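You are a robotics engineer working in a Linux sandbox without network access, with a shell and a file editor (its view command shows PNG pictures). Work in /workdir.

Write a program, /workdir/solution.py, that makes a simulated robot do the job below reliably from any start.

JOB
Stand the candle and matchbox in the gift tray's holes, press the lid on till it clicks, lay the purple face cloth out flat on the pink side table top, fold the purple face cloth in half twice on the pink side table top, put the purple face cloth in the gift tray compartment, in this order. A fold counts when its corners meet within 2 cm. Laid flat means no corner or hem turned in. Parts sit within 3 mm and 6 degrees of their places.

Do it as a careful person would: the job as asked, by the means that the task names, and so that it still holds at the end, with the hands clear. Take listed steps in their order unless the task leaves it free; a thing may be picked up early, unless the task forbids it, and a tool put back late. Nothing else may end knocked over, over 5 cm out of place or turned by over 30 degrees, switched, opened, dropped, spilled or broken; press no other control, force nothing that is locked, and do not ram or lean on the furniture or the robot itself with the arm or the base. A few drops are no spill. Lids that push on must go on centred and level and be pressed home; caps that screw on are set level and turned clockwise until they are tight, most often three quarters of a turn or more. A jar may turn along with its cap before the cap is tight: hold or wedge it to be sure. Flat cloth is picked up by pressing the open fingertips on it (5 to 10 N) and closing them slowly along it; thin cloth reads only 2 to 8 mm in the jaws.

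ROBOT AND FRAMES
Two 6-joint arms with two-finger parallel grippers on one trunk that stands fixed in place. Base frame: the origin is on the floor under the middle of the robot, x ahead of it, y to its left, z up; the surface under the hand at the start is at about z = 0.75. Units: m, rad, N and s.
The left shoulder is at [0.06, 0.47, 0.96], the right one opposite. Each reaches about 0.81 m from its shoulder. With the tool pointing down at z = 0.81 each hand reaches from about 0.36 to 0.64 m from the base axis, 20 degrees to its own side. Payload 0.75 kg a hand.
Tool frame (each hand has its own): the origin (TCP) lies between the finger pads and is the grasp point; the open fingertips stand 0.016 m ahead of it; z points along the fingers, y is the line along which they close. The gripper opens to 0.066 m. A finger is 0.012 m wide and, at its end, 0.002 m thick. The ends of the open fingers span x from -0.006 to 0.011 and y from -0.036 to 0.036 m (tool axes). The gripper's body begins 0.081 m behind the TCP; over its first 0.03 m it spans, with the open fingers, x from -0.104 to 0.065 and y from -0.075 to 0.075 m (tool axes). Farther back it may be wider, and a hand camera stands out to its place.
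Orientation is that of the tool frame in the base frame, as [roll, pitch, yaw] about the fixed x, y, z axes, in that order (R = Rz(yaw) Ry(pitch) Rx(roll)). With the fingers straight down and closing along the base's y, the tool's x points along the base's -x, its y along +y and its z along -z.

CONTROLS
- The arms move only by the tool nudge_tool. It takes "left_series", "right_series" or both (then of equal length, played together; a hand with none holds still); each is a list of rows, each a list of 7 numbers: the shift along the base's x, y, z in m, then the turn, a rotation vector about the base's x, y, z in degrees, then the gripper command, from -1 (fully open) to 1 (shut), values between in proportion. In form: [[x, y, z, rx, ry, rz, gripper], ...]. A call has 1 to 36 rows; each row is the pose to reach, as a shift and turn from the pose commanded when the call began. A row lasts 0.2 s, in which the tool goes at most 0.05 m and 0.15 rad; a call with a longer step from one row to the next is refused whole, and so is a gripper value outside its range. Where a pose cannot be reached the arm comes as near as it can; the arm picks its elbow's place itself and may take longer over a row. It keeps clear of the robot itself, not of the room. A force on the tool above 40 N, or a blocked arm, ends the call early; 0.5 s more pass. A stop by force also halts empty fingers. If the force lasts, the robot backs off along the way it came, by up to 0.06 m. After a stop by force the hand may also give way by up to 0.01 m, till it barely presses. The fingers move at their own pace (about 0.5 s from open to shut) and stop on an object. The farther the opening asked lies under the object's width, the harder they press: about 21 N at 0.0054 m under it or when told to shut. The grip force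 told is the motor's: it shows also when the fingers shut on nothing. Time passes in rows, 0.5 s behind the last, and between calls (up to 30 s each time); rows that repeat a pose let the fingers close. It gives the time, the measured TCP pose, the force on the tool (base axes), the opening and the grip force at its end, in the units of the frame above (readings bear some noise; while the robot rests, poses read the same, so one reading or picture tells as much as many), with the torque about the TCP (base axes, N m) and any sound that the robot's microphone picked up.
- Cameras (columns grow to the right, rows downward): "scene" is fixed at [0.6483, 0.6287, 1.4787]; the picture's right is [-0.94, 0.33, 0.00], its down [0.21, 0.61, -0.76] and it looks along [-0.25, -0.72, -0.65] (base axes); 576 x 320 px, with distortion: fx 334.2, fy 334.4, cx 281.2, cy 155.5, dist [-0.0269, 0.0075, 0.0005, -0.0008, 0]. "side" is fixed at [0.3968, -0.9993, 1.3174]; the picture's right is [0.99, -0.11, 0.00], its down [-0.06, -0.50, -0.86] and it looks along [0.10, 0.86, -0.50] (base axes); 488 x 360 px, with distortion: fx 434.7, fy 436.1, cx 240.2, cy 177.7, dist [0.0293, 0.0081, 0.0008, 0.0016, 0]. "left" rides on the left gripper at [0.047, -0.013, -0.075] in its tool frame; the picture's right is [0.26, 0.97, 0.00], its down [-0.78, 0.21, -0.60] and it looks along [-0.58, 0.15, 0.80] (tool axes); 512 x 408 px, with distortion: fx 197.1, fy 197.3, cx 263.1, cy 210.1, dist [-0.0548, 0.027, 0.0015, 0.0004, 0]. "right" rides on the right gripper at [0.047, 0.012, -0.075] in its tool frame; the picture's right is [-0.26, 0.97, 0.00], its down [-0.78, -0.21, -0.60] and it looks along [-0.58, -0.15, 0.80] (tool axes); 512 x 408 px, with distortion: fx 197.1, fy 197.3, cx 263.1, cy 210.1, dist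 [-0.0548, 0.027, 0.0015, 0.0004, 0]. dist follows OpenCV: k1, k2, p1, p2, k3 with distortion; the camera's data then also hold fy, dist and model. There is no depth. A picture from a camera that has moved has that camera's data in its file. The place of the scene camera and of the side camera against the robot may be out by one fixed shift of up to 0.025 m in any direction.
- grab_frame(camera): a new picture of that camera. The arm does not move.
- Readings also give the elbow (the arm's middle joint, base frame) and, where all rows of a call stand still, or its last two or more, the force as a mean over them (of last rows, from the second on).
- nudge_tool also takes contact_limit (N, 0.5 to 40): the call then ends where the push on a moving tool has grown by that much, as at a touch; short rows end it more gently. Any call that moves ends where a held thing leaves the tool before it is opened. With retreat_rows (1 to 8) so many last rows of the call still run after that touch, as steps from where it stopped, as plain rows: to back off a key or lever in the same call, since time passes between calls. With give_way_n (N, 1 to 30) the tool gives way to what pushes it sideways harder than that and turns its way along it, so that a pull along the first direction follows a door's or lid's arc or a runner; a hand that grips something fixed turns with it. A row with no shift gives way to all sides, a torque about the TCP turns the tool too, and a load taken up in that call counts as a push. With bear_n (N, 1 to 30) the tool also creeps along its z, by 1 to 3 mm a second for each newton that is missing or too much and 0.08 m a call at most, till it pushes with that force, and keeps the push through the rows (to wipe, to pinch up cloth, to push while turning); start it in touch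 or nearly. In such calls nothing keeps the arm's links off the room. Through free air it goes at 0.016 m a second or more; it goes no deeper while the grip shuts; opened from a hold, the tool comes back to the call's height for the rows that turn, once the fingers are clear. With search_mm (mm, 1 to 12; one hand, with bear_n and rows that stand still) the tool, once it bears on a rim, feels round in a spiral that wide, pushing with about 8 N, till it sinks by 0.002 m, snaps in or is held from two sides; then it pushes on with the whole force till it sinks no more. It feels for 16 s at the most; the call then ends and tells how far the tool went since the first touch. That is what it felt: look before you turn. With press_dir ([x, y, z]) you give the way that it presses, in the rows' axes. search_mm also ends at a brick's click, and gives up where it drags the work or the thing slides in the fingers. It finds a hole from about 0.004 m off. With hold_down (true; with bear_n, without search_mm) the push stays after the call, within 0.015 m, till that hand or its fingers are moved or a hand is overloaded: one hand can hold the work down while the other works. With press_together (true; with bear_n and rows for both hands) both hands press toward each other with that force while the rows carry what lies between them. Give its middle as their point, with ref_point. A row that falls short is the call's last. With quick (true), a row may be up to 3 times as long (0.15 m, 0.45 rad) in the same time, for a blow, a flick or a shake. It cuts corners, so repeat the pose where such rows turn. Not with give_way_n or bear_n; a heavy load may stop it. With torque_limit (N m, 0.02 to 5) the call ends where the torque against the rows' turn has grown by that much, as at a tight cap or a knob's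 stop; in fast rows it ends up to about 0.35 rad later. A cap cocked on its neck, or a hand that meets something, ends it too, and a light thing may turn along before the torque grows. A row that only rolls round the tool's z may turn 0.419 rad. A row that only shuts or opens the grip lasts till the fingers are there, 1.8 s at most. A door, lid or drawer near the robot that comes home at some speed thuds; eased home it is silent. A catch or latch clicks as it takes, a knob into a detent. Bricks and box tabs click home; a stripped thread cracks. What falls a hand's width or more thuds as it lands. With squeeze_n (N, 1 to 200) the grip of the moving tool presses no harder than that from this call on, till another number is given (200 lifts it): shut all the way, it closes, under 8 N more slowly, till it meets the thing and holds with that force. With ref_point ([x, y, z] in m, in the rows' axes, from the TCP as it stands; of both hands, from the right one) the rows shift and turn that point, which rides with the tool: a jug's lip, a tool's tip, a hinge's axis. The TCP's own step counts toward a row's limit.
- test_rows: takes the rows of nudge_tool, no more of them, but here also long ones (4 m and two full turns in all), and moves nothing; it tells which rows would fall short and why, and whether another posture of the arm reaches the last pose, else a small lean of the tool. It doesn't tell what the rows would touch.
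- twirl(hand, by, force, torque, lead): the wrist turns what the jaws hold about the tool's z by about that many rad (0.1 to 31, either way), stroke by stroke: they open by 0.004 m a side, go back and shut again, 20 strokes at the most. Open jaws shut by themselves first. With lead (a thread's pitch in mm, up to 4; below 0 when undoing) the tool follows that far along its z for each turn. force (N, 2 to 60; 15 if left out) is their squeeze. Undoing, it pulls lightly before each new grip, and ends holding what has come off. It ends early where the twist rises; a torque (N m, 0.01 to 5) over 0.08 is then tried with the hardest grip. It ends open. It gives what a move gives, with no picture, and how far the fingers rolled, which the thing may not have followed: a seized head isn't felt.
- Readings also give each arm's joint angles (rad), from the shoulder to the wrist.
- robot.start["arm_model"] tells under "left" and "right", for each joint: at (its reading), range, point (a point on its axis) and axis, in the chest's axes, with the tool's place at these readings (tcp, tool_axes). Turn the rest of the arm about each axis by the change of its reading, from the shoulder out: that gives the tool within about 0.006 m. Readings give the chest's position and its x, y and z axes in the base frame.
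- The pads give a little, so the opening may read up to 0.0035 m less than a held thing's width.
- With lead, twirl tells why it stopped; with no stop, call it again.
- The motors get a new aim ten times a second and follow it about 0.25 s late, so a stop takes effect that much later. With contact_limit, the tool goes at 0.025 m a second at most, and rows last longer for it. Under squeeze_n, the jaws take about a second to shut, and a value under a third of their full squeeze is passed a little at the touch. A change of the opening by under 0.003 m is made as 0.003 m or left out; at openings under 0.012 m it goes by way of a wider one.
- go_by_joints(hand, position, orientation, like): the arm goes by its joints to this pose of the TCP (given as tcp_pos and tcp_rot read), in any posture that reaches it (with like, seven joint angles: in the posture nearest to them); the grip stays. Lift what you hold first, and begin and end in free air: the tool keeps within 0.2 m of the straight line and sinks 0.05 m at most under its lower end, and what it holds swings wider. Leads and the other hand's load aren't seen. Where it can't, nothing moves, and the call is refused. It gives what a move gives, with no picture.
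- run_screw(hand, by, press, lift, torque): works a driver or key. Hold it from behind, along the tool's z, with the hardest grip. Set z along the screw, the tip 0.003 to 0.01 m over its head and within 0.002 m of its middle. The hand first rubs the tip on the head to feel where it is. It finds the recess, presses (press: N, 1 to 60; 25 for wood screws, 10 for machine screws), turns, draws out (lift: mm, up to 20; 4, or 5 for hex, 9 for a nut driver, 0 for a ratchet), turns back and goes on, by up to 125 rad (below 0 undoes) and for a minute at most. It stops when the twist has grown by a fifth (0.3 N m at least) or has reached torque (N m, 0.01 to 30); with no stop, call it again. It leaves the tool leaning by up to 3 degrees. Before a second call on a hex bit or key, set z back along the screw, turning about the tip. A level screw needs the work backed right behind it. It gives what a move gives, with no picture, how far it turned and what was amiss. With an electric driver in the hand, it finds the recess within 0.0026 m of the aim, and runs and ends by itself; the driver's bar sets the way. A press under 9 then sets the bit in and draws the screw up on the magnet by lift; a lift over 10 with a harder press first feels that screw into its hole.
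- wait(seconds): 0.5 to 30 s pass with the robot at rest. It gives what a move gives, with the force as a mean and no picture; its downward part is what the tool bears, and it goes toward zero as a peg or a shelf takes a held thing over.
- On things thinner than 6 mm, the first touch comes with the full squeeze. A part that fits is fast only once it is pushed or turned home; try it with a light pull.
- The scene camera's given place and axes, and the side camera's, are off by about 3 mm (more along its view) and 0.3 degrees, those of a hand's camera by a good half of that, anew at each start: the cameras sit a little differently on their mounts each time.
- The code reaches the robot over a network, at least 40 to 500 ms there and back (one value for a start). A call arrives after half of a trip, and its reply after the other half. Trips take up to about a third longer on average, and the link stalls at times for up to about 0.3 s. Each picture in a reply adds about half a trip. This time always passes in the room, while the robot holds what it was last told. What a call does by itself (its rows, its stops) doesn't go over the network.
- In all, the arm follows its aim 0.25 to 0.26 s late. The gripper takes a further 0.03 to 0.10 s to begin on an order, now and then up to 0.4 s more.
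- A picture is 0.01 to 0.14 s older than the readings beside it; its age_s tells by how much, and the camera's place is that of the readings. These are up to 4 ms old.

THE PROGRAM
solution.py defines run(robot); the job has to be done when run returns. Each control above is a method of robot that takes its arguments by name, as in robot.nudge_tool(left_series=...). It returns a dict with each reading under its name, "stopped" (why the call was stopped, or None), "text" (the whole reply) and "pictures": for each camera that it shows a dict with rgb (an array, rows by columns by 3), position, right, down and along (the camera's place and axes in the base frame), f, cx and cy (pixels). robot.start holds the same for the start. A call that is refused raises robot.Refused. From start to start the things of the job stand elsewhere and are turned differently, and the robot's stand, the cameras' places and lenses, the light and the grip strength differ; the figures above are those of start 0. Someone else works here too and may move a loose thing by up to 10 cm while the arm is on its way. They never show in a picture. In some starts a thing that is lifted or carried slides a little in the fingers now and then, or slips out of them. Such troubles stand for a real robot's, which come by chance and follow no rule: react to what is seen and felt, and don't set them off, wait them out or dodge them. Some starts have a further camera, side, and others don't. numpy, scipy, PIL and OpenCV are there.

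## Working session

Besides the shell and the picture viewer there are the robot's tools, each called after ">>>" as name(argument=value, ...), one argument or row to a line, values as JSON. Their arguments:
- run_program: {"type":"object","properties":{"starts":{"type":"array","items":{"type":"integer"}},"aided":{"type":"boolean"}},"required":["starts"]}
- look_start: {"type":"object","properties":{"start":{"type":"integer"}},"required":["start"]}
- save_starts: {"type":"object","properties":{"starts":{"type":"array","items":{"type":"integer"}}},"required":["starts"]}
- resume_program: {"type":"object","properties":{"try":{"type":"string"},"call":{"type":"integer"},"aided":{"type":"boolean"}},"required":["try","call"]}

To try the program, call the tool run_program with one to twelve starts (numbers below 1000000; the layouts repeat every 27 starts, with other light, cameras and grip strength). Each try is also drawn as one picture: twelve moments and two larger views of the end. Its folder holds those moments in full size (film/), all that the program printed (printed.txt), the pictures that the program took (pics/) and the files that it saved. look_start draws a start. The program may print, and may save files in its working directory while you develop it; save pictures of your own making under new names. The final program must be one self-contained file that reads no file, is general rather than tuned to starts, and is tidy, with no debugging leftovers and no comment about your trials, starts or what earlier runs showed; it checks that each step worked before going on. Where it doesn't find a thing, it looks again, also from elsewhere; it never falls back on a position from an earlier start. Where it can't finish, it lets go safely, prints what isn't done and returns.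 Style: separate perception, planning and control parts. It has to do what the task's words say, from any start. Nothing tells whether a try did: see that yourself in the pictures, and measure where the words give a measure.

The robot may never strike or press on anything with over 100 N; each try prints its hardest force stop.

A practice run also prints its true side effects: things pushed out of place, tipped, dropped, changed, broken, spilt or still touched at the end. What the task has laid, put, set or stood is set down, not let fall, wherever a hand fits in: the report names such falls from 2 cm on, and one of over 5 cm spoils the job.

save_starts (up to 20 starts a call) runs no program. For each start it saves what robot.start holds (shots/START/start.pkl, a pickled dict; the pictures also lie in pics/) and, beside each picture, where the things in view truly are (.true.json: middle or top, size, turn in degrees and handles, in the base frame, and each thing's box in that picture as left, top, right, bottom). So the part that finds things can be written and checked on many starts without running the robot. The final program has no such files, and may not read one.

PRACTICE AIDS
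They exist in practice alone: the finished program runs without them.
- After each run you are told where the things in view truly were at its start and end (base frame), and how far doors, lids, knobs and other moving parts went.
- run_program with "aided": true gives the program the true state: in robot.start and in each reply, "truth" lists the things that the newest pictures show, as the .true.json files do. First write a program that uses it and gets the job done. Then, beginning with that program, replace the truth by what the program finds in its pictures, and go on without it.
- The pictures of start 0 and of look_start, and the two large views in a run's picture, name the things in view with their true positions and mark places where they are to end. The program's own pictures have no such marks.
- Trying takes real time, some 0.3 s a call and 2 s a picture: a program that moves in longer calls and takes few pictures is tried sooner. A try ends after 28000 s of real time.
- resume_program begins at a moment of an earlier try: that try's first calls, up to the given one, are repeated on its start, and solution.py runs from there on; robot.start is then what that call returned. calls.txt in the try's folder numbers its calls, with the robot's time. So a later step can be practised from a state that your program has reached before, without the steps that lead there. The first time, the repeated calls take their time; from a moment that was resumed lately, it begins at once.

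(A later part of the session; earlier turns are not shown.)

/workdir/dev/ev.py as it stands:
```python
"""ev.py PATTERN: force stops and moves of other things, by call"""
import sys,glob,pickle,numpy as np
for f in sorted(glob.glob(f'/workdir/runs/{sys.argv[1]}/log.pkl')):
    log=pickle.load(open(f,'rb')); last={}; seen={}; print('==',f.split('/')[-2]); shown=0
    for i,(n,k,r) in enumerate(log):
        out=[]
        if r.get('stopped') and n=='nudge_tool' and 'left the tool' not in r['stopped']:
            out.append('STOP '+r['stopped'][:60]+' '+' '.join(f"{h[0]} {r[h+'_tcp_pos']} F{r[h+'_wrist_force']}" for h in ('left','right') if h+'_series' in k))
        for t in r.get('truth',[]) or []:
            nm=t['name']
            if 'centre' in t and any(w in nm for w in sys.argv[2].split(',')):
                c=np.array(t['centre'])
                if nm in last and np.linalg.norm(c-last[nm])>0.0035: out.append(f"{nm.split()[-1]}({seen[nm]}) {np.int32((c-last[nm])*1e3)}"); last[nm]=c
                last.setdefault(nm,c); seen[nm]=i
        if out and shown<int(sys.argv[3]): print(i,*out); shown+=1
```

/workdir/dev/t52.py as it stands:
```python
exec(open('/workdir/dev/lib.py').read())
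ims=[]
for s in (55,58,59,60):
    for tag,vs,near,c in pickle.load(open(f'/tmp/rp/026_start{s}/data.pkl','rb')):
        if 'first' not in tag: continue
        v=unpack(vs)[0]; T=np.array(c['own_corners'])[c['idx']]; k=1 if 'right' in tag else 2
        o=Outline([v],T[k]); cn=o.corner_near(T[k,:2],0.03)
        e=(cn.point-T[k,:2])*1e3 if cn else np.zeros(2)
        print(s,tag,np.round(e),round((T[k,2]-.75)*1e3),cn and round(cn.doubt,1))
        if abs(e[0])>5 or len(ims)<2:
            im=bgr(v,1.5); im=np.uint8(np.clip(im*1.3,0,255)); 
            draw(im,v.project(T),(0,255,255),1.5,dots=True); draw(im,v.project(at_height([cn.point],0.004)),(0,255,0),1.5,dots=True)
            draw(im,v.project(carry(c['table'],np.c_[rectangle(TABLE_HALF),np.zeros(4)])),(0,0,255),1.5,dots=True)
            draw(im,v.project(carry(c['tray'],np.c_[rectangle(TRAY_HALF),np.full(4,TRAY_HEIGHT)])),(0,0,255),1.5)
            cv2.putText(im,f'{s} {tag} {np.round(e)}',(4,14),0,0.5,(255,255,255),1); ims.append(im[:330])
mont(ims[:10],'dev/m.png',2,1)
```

View /workdir/dev/m.png

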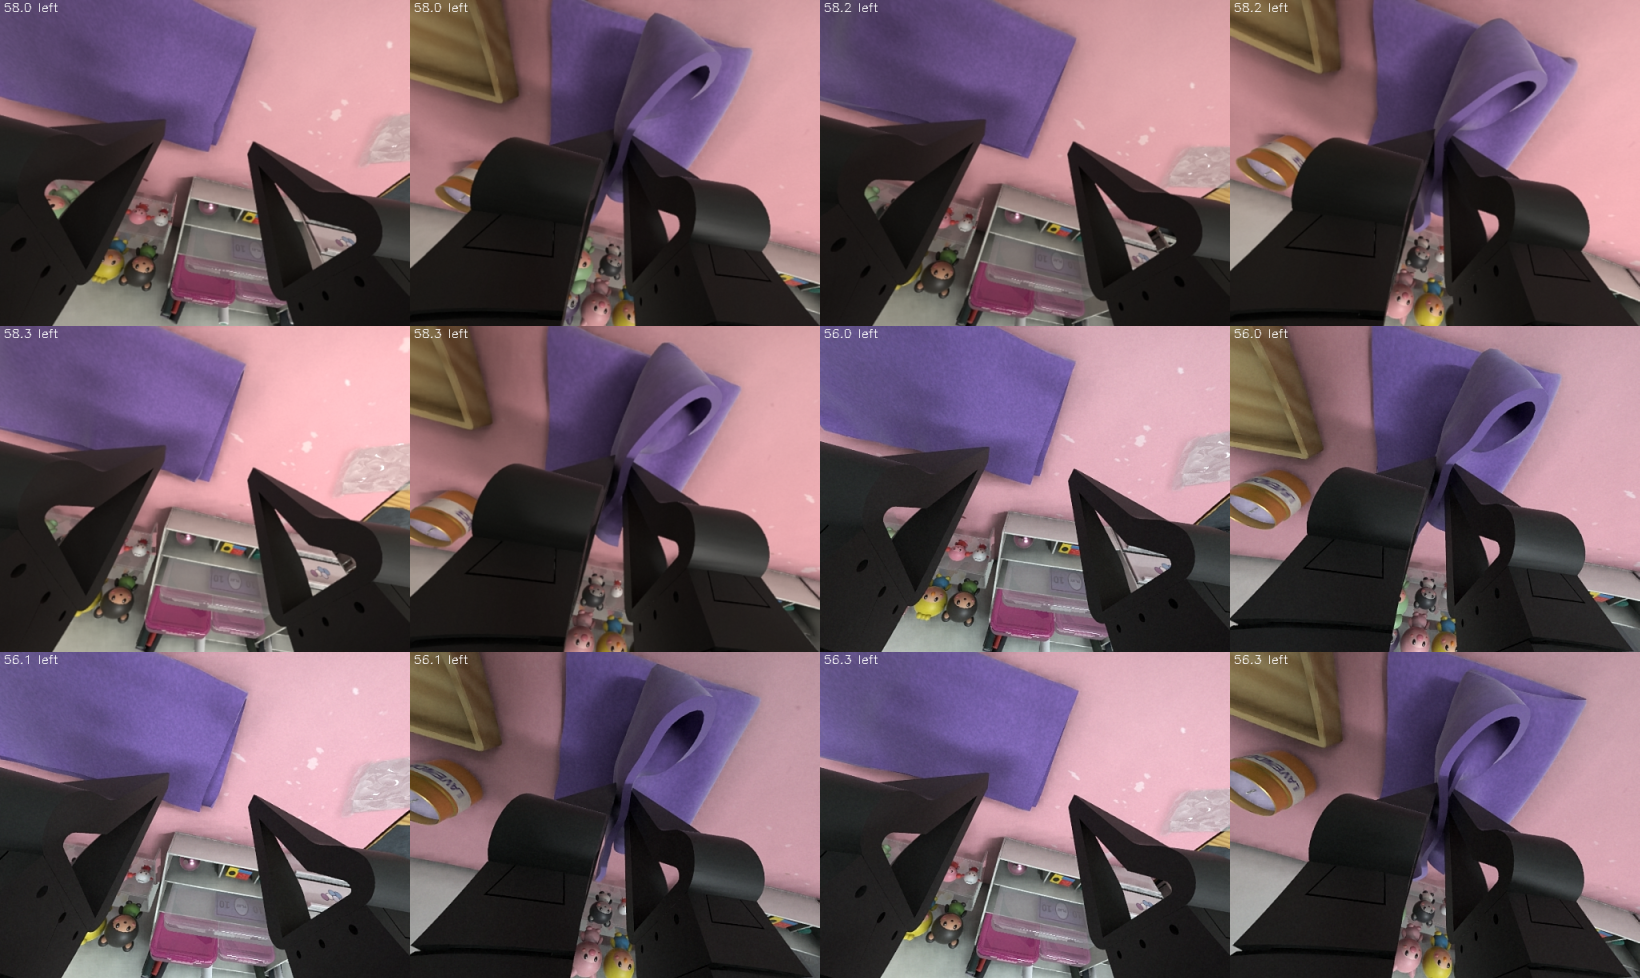

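```bash
cd /workdir; sed -i 's/draw(im,v.project(at_height(\[cn.point\],0.004)),(0,255,0),1.5,dots=True)/cn and draw(im,v.project(at_height([cn.point],0.004)),(0,255,0),1.5,dots=True)/; s/if abs(e\[0\])>5 or len(ims)<2/if abs(e[0])>6 or not cn/' dev/t52.py; python3 dev/t52.py
```

```text
55 0 aim first right [3. 2.] 9 2.7
55 0 aim first left [0. 0.] 7 None
55 1 aim first right [2. 8.] 3 3.1
55 1 aim first left [0. 0.] 6 None
55 2 aim first right [3. 3.] 3 2.9
55 2 aim first left [0. 0.] 7 1.8
55 3 aim first right [7. 5.] 13 3.5
55 3 aim first left [0. 0.] 10 None
58 0 aim first right [5. 6.] 9 2.7
58 0 aim first left [0. 0.] 11 None
58 1 aim first right [3. 7.] 3 2.5
58 1 aim first left [-3.  8.] 4 1.8
58 2 aim first right [1. 6.] 3 2.7
58 2 aim first left [1. 7.] 8 1.7
58 3 aim first right [2. 7.] 5 2.0
58 3 aim first left [-4.  6.] 3 1.4
59 0 aim first right [1. 1.] 3 2.6
59 0 aim first left [0. 0.] 8 None
59 1 aim first right [-2.  1.] 3 2.4
59 1 aim first left [0. 0.] 5 None
59 2 aim first right [4. 1.] 11 2.3
59 2 aim first left [0. 0.] 3 None
59 3 aim first right [-2.  1.] 5 2.3
59 3 aim first left [0. 0.] 9 None
60 0 aim first right [ 3. -1.] 10 3.0
60 0 aim first left [1. 3.] 6 1.8
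60 1 aim first right [10.  5.] 14 2.8
60 1 aim first left [0. 0.] 4 None
60 2 aim first right [5. 1.] 12 3.3
60 2 aim first left [ 2. -1.] 3 0.9
60 3 aim first right [ 3. -3.] 9 2.8
60 3 aim first left [0. 0.] 13 None
60 4 aim first right [ 2. -3.] 3 2.3
60 4 aim first left [2. 1.] 8 1.8
```

View /workdir/dev/m.png

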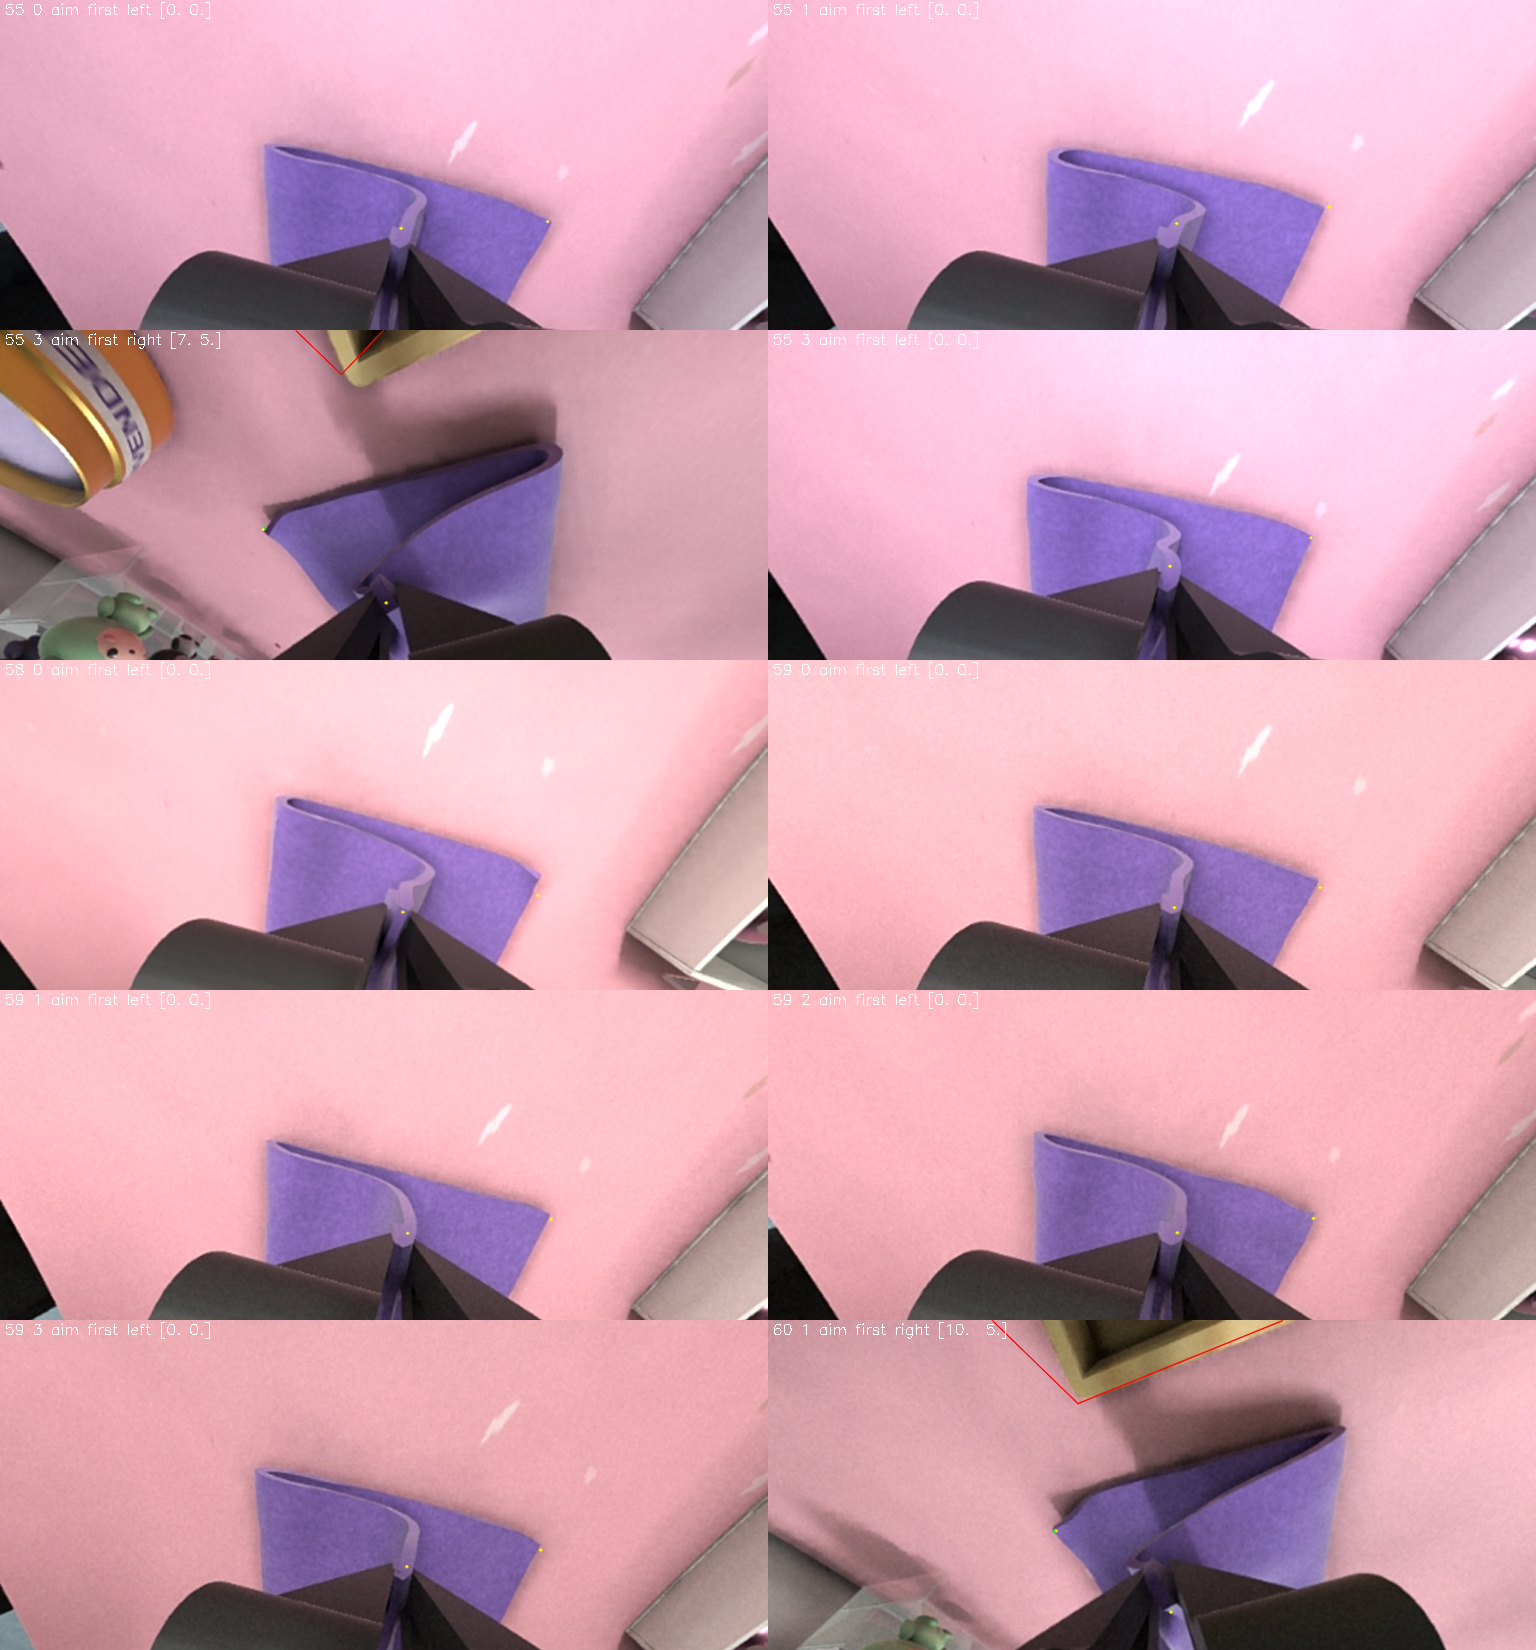

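```bash
cd /workdir; python3 dev/ev.py '026*' 'gift tray' 5 | cut -c1-330 | head -50; tail -3 runs/026_start56/calls.txt; grep -h "calls" runs/026_*/printed.txt; grep -c grab_frame runs/026_*/calls.txt
```

```text
== 026_start54
754 tray(753) [-18  44   0]
756 tray(755) [-8 -2  7]
757 tray(756) [-65 103 235]
763 tray(762) [-3  4  0]
764 tray(763) [  68  -38 -239]
== 026_start55
123 tray(122) [ 0 -8  0]
128 tray(127) [ -3 -11   0]
163 tray(162) [8 9 0]
165 tray(164) [-1  2  8]
166 tray(165) [-15  17  -8]
== 026_start56
125 tray(124) [3 4 0]
== 026_start57
478 tray(477) [16 21  0]
480 tray(479) [-2 -3  5]
481 tray(480) [-84 103 216]
482 tray(481) [0 1 4]
489 tray(488) [-3  4  1]
== 026_start58
== 026_start59
== 026_start60
== 026_start62
781 STOP stopped in row 3 (right hand): the force on the tool passed  r [0.3951, 0.0267, 0.7685] F[4.4, 6.2, 1.4]
== 026_start65
== 026_start66
290 STOP stopped in row 2 (right hand): the force on the tool passed  r [0.4262, 0.0225, 0.7749] F[6.5, 7.0, 2.5]
491 tray(490) [-3 36  0]
493 tray(492) [-6  0  7]
494 tray(493) [-36  79 217]
500 tray(499) [-3  5  2]
978 1806.5 s grab_frame
979 1809.6 s nudge_tool
980 1809.9 s grab_frame
calls 1155 real 3880
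calls 856 real 2661
calls 980 real 3210
calls 601 real 2537
calls 1006 real 3022
calls 738 real 2142
calls 779 real 2220
calls 789 real 2308
calls 873 real 2892
calls 732 real 3282
runs/026_start54/calls.txt:258
runs/026_start55/calls.txt:194
runs/026_start56/calls.txt:221
runs/026_start57/calls.txt:142
runs/026_start58/calls.txt:226
runs/026_start59/calls.txt:170
runs/026_start60/calls.txt:182
runs/026_start62/calls.txt:177
runs/026_start65/calls.txt:186
runs/026_start66/calls.txt:174
```

```bash
cd /workdir; sed -n 260,465p dev/src/20_view.py; sed -n 1,50p dev/src/22_parts.py
```

```text
            rotation = Rotation.from_euler("xyz", reply[side + "_tcp_rot"]).as_matrix()
            self.reading[side] = frame(rotation, reply[side + "_tcp_pos"])
            self.opening[side] = reply[side + "_width"]

    def tool(self, side):
        return self._corrected(side, self.angles[side], self.reading[side])[0]

    def tip(self, side):
        return carry(self.tool(side), FINGERTIP)

    def felt_height(self, side, height, doubt=0.002):
        """Correct an arm by the height over the table at which its fingers bear on something."""
        tool, effect = self._corrected(side, self.angles[side], self.reading[side])
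        lowest = min(carry(tool, FINGER_END), key=lambda point: point[2])
        slope = np.zeros(36)
        slope[self.ARM[side]] = np.r_[UP, np.cross(lowest - tool[:3, 3], UP)] @ effect
        error, spread = lowest[2] - TABLE_Z - height, slope @ self.covariance @ slope + doubt ** 2
        if abs(error) < 0.012:
            gain = self.covariance @ slope / spread
            self.state -= gain * error
            self.covariance -= spread * np.outer(gain, gain)
        return error

    def reading_for(self, side, pose, angles):
        """What the arm will read when it truly is at a pose, and its joint angles there."""
        angles = self.linkage[side].inverse(pose, angles)
        return invert(self._corrected(side, angles, pose)[0] @ invert(pose)) @ pose, angles

    @property
    def table(self):
        return on_table(*self.state[self.TABLE])

    @property
    def tray(self):
        return on_table(*self.state[self.TRAY])

    def in_tray(self, xy, height=0.0):
        return carry(self.tray, np.r_[xy, height])

    def table_outline(self, inset=0.0, height=0.0):
        return carry(self.table, np.c_[rectangle(TABLE_HALF - inset), np.full(4, height)])

    def floor(self, point):
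        """The height over the table of what a cloth would lie on at a point."""
        local = carry(invert(self.tray), at_height(point))[:2]
        if np.all(np.abs(local - COMPARTMENT) < COMPARTMENT_HALF):
            return TRAY_FLOOR
        return TRAY_HEIGHT * np.all(np.abs(local) < TRAY_HALF)

    def is_cluttered(self, points):
        """Which points lie among the ornaments, in the wall or in the robot's platform."""
        x, y, z = carry(invert(self.table), points).T
        tops = [(points[:, 0] < PLATFORM[0]) * PLATFORM[1]]
        tops += [(x > from_x) * (y > from_y) * top for from_x, from_y, top in CLUTTER]
        return np.maximum(z, 0) < np.max(tops, axis=0)

    def is_free(self, points):
        """Whether points keep clear of the packed tray and of all that is not part of the job."""
        u, v, z = carry(invert(self.tray), points).T
        over_tray = (np.abs(u) < TRAY_HALF[0] + 0.008) & (np.abs(v) < TRAY_HALF[1] + 0.008)
        over_tray &= np.maximum(np.abs(u), np.abs(v - COMPARTMENT[1])) > COMPARTMENT_HALF - 0.008
        in_tray = over_tray & (z < np.where(v < ROUND_HOLE[1] + 0.04, 0.07, TRAY_HEIGHT + 0.006))
        return not np.any(in_tray | self.is_cluttered(points))

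    def tray_mask(self, view, margin=0.0):
        base = rectangle(TRAY_HALF + margin)
        foot, top = (carry(self.tray, np.c_[base, np.full(4, z)]) for z in (0, TRAY_HEIGHT))
        walls = [np.array([foot[k - 1], foot[k], top[k], top[k - 1]]) for k in range(4)]
        return np.any([view.region(face) for face in [top] + walls], axis=0)

    def guess(self, index, place):
        self.state[index] = place
        self.covariance[index], self.covariance[:, index] = 0, 0
        self.covariance[index, index] = np.array([0.025, 0.025, 0.05]) ** 2

    def find_table(self, views):
        place = find_rectangle(views, [v.pink | v.yellow | v.purple for v in views], TABLE_HALF, 0.0,
                               np.radians([-6, -3, 0, 3, 6]))
        if place is not None:
            self.guess(self.TABLE, place)
        return place is not None

    def find_tray(self, views):
        over = [v.yellow & v.region(self.table_outline(-0.03)) for v in views]
        place = find_rectangle(views, over, TRAY_HALF, TRAY_HEIGHT / 2, np.radians(np.arange(-90, 90, 5)))
        if place is not None:
            self.guess(self.TRAY, place)
        return place is not None

    def orient_tray(self, view):
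        """Turn the tray's frame so that its slot lies where the picture shows one."""
        along = np.linspace(-0.018, 0.018, 7)
        line = np.c_[np.full(7, SLOT[0]), SLOT[1] + along, np.full(7, TRAY_HEIGHT)]
        darkness = []
        for flip in ([1, 1, 1], [-1, -1, 1]):
            inside, beside = (carry(self.tray, (line + [dx, 0, 0]) * flip) for dx in (0, 0.025))
            seen = view.sees(inside).all() and view.sees(beside).all()
            light = [sample(view.colour[2], view.project(points)).mean() for points in (beside, inside)]
            darkness.append(light[0] - light[1] if seen else 0.0)
        if max(darkness) > 0.2 and darkness[1] > darkness[0]:
            self.state[self.TRAY[2]] = wrap(self.state[self.TRAY[2]] + np.pi)
        return max(darkness) > 0.2

    def _edges(self, camera):
        """Points on the outlines of the tray and of the table near it, as a camera sees them.

        Each comes with its tangent and outward direction and the number of its edge, the tray's from 4 on.
        """
        rows = []
        for first, pose, half, spacing in ((0, self.table, TABLE_HALF, 0.01), (4, self.tray, TRAY_HALF, 0.005)):
            eye, corners = carry(invert(pose), camera[:3, 3]), rectangle(half)
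            for k, (a, b) in enumerate(zip(corners, np.roll(corners, -1, axis=0))):
                along = unit(b - a)
                out = np.array([along[1], -along[0]])
                outside = (eye[:2] - a) @ out / eye[2]
                if first and 0.02 < outside < 0.25:
                    continue
                distances = np.arange(0.01, np.linalg.norm(b - a) - 0.008, spacing)[:, None]
                points = carry(pose, np.r_[a, TRAY_HEIGHT * (first and outside < 0.1)] + distances * np.r_[along, 0])
                rows += [np.r_[point, pose[:3, :2] @ along, pose[:3, :2] @ out, first + k] for point in points]
        rows = np.array(rows)
        rows = rows[np.abs(carry(invert(self.table), rows[:, :3] - self.tray[:3, 3] + self.table[:3, 3])[:, 1]) < 0.6]
        return rows[:, :3], rows[:, 3:6], rows[:, 6:9], rows[:, 9].astype(int)

    def hand_view(self, side, picture):
        """A hand's picture as a view, placed by what is known so far."""
        view = View(picture)
        self.reading[side] = view.pose @ invert(self.told_mount[side])
        view.side, view.angles, view.reading = side, self.angles[side], self.reading[side]
        view.hidden = finger_mask(view, self.mount[side], self.opening[side])
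        view.pose = self.tool(side) @ self.mount[side]
        view.table = view.region(self.table_outline(0.012))
        return view

    def _match_edges(self, view, radius):
        """Pair the outlines with a view's edges. Returns a function that gives their normal equations."""
        edges = self._edges(view.pose)
        free = view.sees(edges[0]) & (sample(view.covered | grown(view.purple, 3), view.project(edges[0])) < 0.5)
        points, tangents, outwards, edge = (values[free] for values in edges)
        on_tray, normals = edge >= 4, view.normals(points, tangents, outwards)
        contrast = np.where(points[:, 2:] > TABLE_Z + 0.01, RIM_EDGE, np.where(on_tray[:, None], FOOT_EDGE, TABLE_EDGE))
        pixels, found = view.find_edges(points, normals, radius, contrast)
        inside, outside = (sample(view.pink, pixels + step * normals) > 0.5 for step in (-2.5, 2.5))
        found &= np.where(on_tray, sample(view.yellow, pixels - 2.5 * normals) > 0.5, inside & ~outside)
        variance = 0.4 ** 2 + np.bincount(edge, found, 8)[edge] * np.where(on_tray, 0.08, 0.25) ** 2 + (radius / 8) ** 2
        local = np.where(on_tray[:, None], carry(invert(self.tray), points), carry(invert(self.table), points))

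        def equations():
            tool, effect = self._corrected(view.side, view.angles, view.reading)
            view.pose = tool @ self.mount[view.side]
            now = np.where(on_tray[:, None], carry(self.tray, local), carry(self.table, local))
            errors, slopes = np.sum((view.project(now) - pixels) * normals, axis=1), view.slopes(now, normals)
            jacobian = np.zeros((len(now), 36))
            jacobian[:, self.ARM[view.side]] = -np.c_[slopes, np.cross(now - tool[:3, 3], slopes)] @ effect
            for chosen, index in ((on_tray, self.TRAY), (~on_tray, self.TABLE)):
                spin = np.cross(now - at_height(self.state[index[:2]]), slopes)[:, 2]
                jacobian[:, index] = np.c_[slopes[:, :2], spin] * chosen[:, None]
            good = found & (np.abs(errors) < 1.3)
            view.tray_match, view.table_match = (good[chosen].mean() if chosen.sum() > 25 else 1.0
                                                 for chosen in (on_tray, ~on_tray))
            weighted = jacobian.T * found * robust_weights(errors, 0.6 * radius) / variance
            return np.c_[weighted @ jacobian, weighted @ errors]

        return equations

    def _without_play(self, system, side):
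        """A view's normal equations when the play in its joints is a matter of that view alone."""
        play = self.ARM[side][9:]
        system = system - system[:, play] @ np.linalg.solve(system[np.ix_(play, play)] + np.diag(self.PLAY_SD ** -2), system[play])
        system[play], system[:, play] = 0, 0
        return system

    def register(self, views, radii=(9, 5, 3, 2)):
        """Correct the state, and so the views' poses, by the edges in views from the hands.

        Each view's tray_match then tells what share of the tray's visible outline is where expected.
        """
        prior_state, prior = self.state.copy(), np.linalg.inv(self.covariance)
        for radius in radii:
            for view in views:
                view.pose = self._corrected(view.side, view.angles, view.reading)[0] @ self.mount[view.side]
            matches = [self._match_edges(view, radius) for view in views]
            for _ in range(3):
                systems = [match() for match in matches]
                if len(views) > 1:
                    systems = [self._without_play(system, view.side) for system, view in zip(systems, views)]
                system = np.c_[prior, prior @ (self.state - prior_state)] + sum(systems)
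                self.state -= np.linalg.solve(system[:, :-1], system[:, -1])
        self.covariance = np.linalg.inv(system[:, :-1])
        self.covariance[self.TRAY, self.TRAY] += np.array([2e-4, 2e-4, 1e-3]) ** 2

    def calibrate(self, views):
        """A first fit to several views at once, from far off. Tells whether they agree with it."""
        self.register(views, (32, 32, 24, 16, 12, 8, 5, 4))
        return min(view.tray_match for view in views) > 0.3


    def refind_tray(self, view, overview):
        """Look anew for a tray that does not match a hand's view. Nothing changes unless it then does."""
        before = self.state.copy(), self.covariance.copy(), view.pose
        if self.find_tray([view, overview]):
            yaw = self.TRAY[2]
            self.state[yaw] = before[0][yaw] + wrap(self.state[yaw] - before[0][yaw], np.pi)
            self.register([view], (32, 24, 16, 9, 5, 3, 2))
        if not 0.6 < view.tray_match < 1:
            self.state, self.covariance, view.pose = before
class Solid:
    """A convex part about its middle: its shape and its colours. One without contrasts goes by any edge."""

    name, size, corners, is_round = "", None, None, True
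    contrast = inner_contrast = None

    def colours(self, view, plain):
        """Masks of the colour that gives the part away, and of all that it may show."""
        raise NotImplementedError

    def hull(self, view, pose):
        """The corners that make up the silhouette, in their order."""
        corners = carry(pose, self.corners)
        return corners[cv2.convexHull(view.project(corners).astype(np.float32), returnPoints=False)[:, 0]]

    def silhouette(self, view, pose):
        return view.region(self.hull(view, pose))

    def inner_edges(self, eye):
        """Points on the border of the telling colour inside the silhouette, with their outward directions."""
        return np.zeros((2, 0, 3))

    def edges(self, view, pose):
        """Points, tangents and outward directions of edges, and which of them lie inside the silhouette."""
        hull = self.hull(view, pose)
        runs = np.roll(hull, -1, axis=0) - hull
        counts = np.maximum(1, np.linalg.norm(view.project(hull + runs) - view.project(hull), axis=1) // 2.5).astype(int)
        shares = np.concatenate([(np.arange(count) + 0.5) / count for count in counts])[:, None]
        hull, runs = np.repeat(hull, counts, axis=0), np.repeat(runs, counts, axis=0)
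        points = hull + shares * runs
        inner, outwards = self.inner_edges(carry(invert(pose), view.pose[:3, 3]))
        return (np.r_[points, carry(pose, inner)], np.r_[unit(runs), np.cross(UP, outwards) @ pose[:3, :3].T],
                np.r_[unit(points - pose[:3, 3]), outwards @ pose[:3, :3].T], np.arange(len(points) + len(inner)) >= len(points))

    def lowest(self, pose):
        return carry(pose, self.corners)[:, 2].min()

    def standing(self):
        """The rotations in which it may stand, in steps."""
        return [turn(UP * yaw) for yaw in ([0] if self.is_round else np.radians(np.arange(0, 180, 12)))]

    def sunk(self, depth):
        """What shows of the part when its foot is that deep in a hole."""
        rest = copy(self)
        rest.corners = np.maximum(self.corners, [-1, -1, depth - self.size[2] / 2])
        return rest

    def resting(self, xy, rotation, height=0.0):
        """The pose in which the part, so turned, rests at a height over the table."""
        return frame(rotation, at_height(xy, height - self.lowest(frame(rotation))))
```

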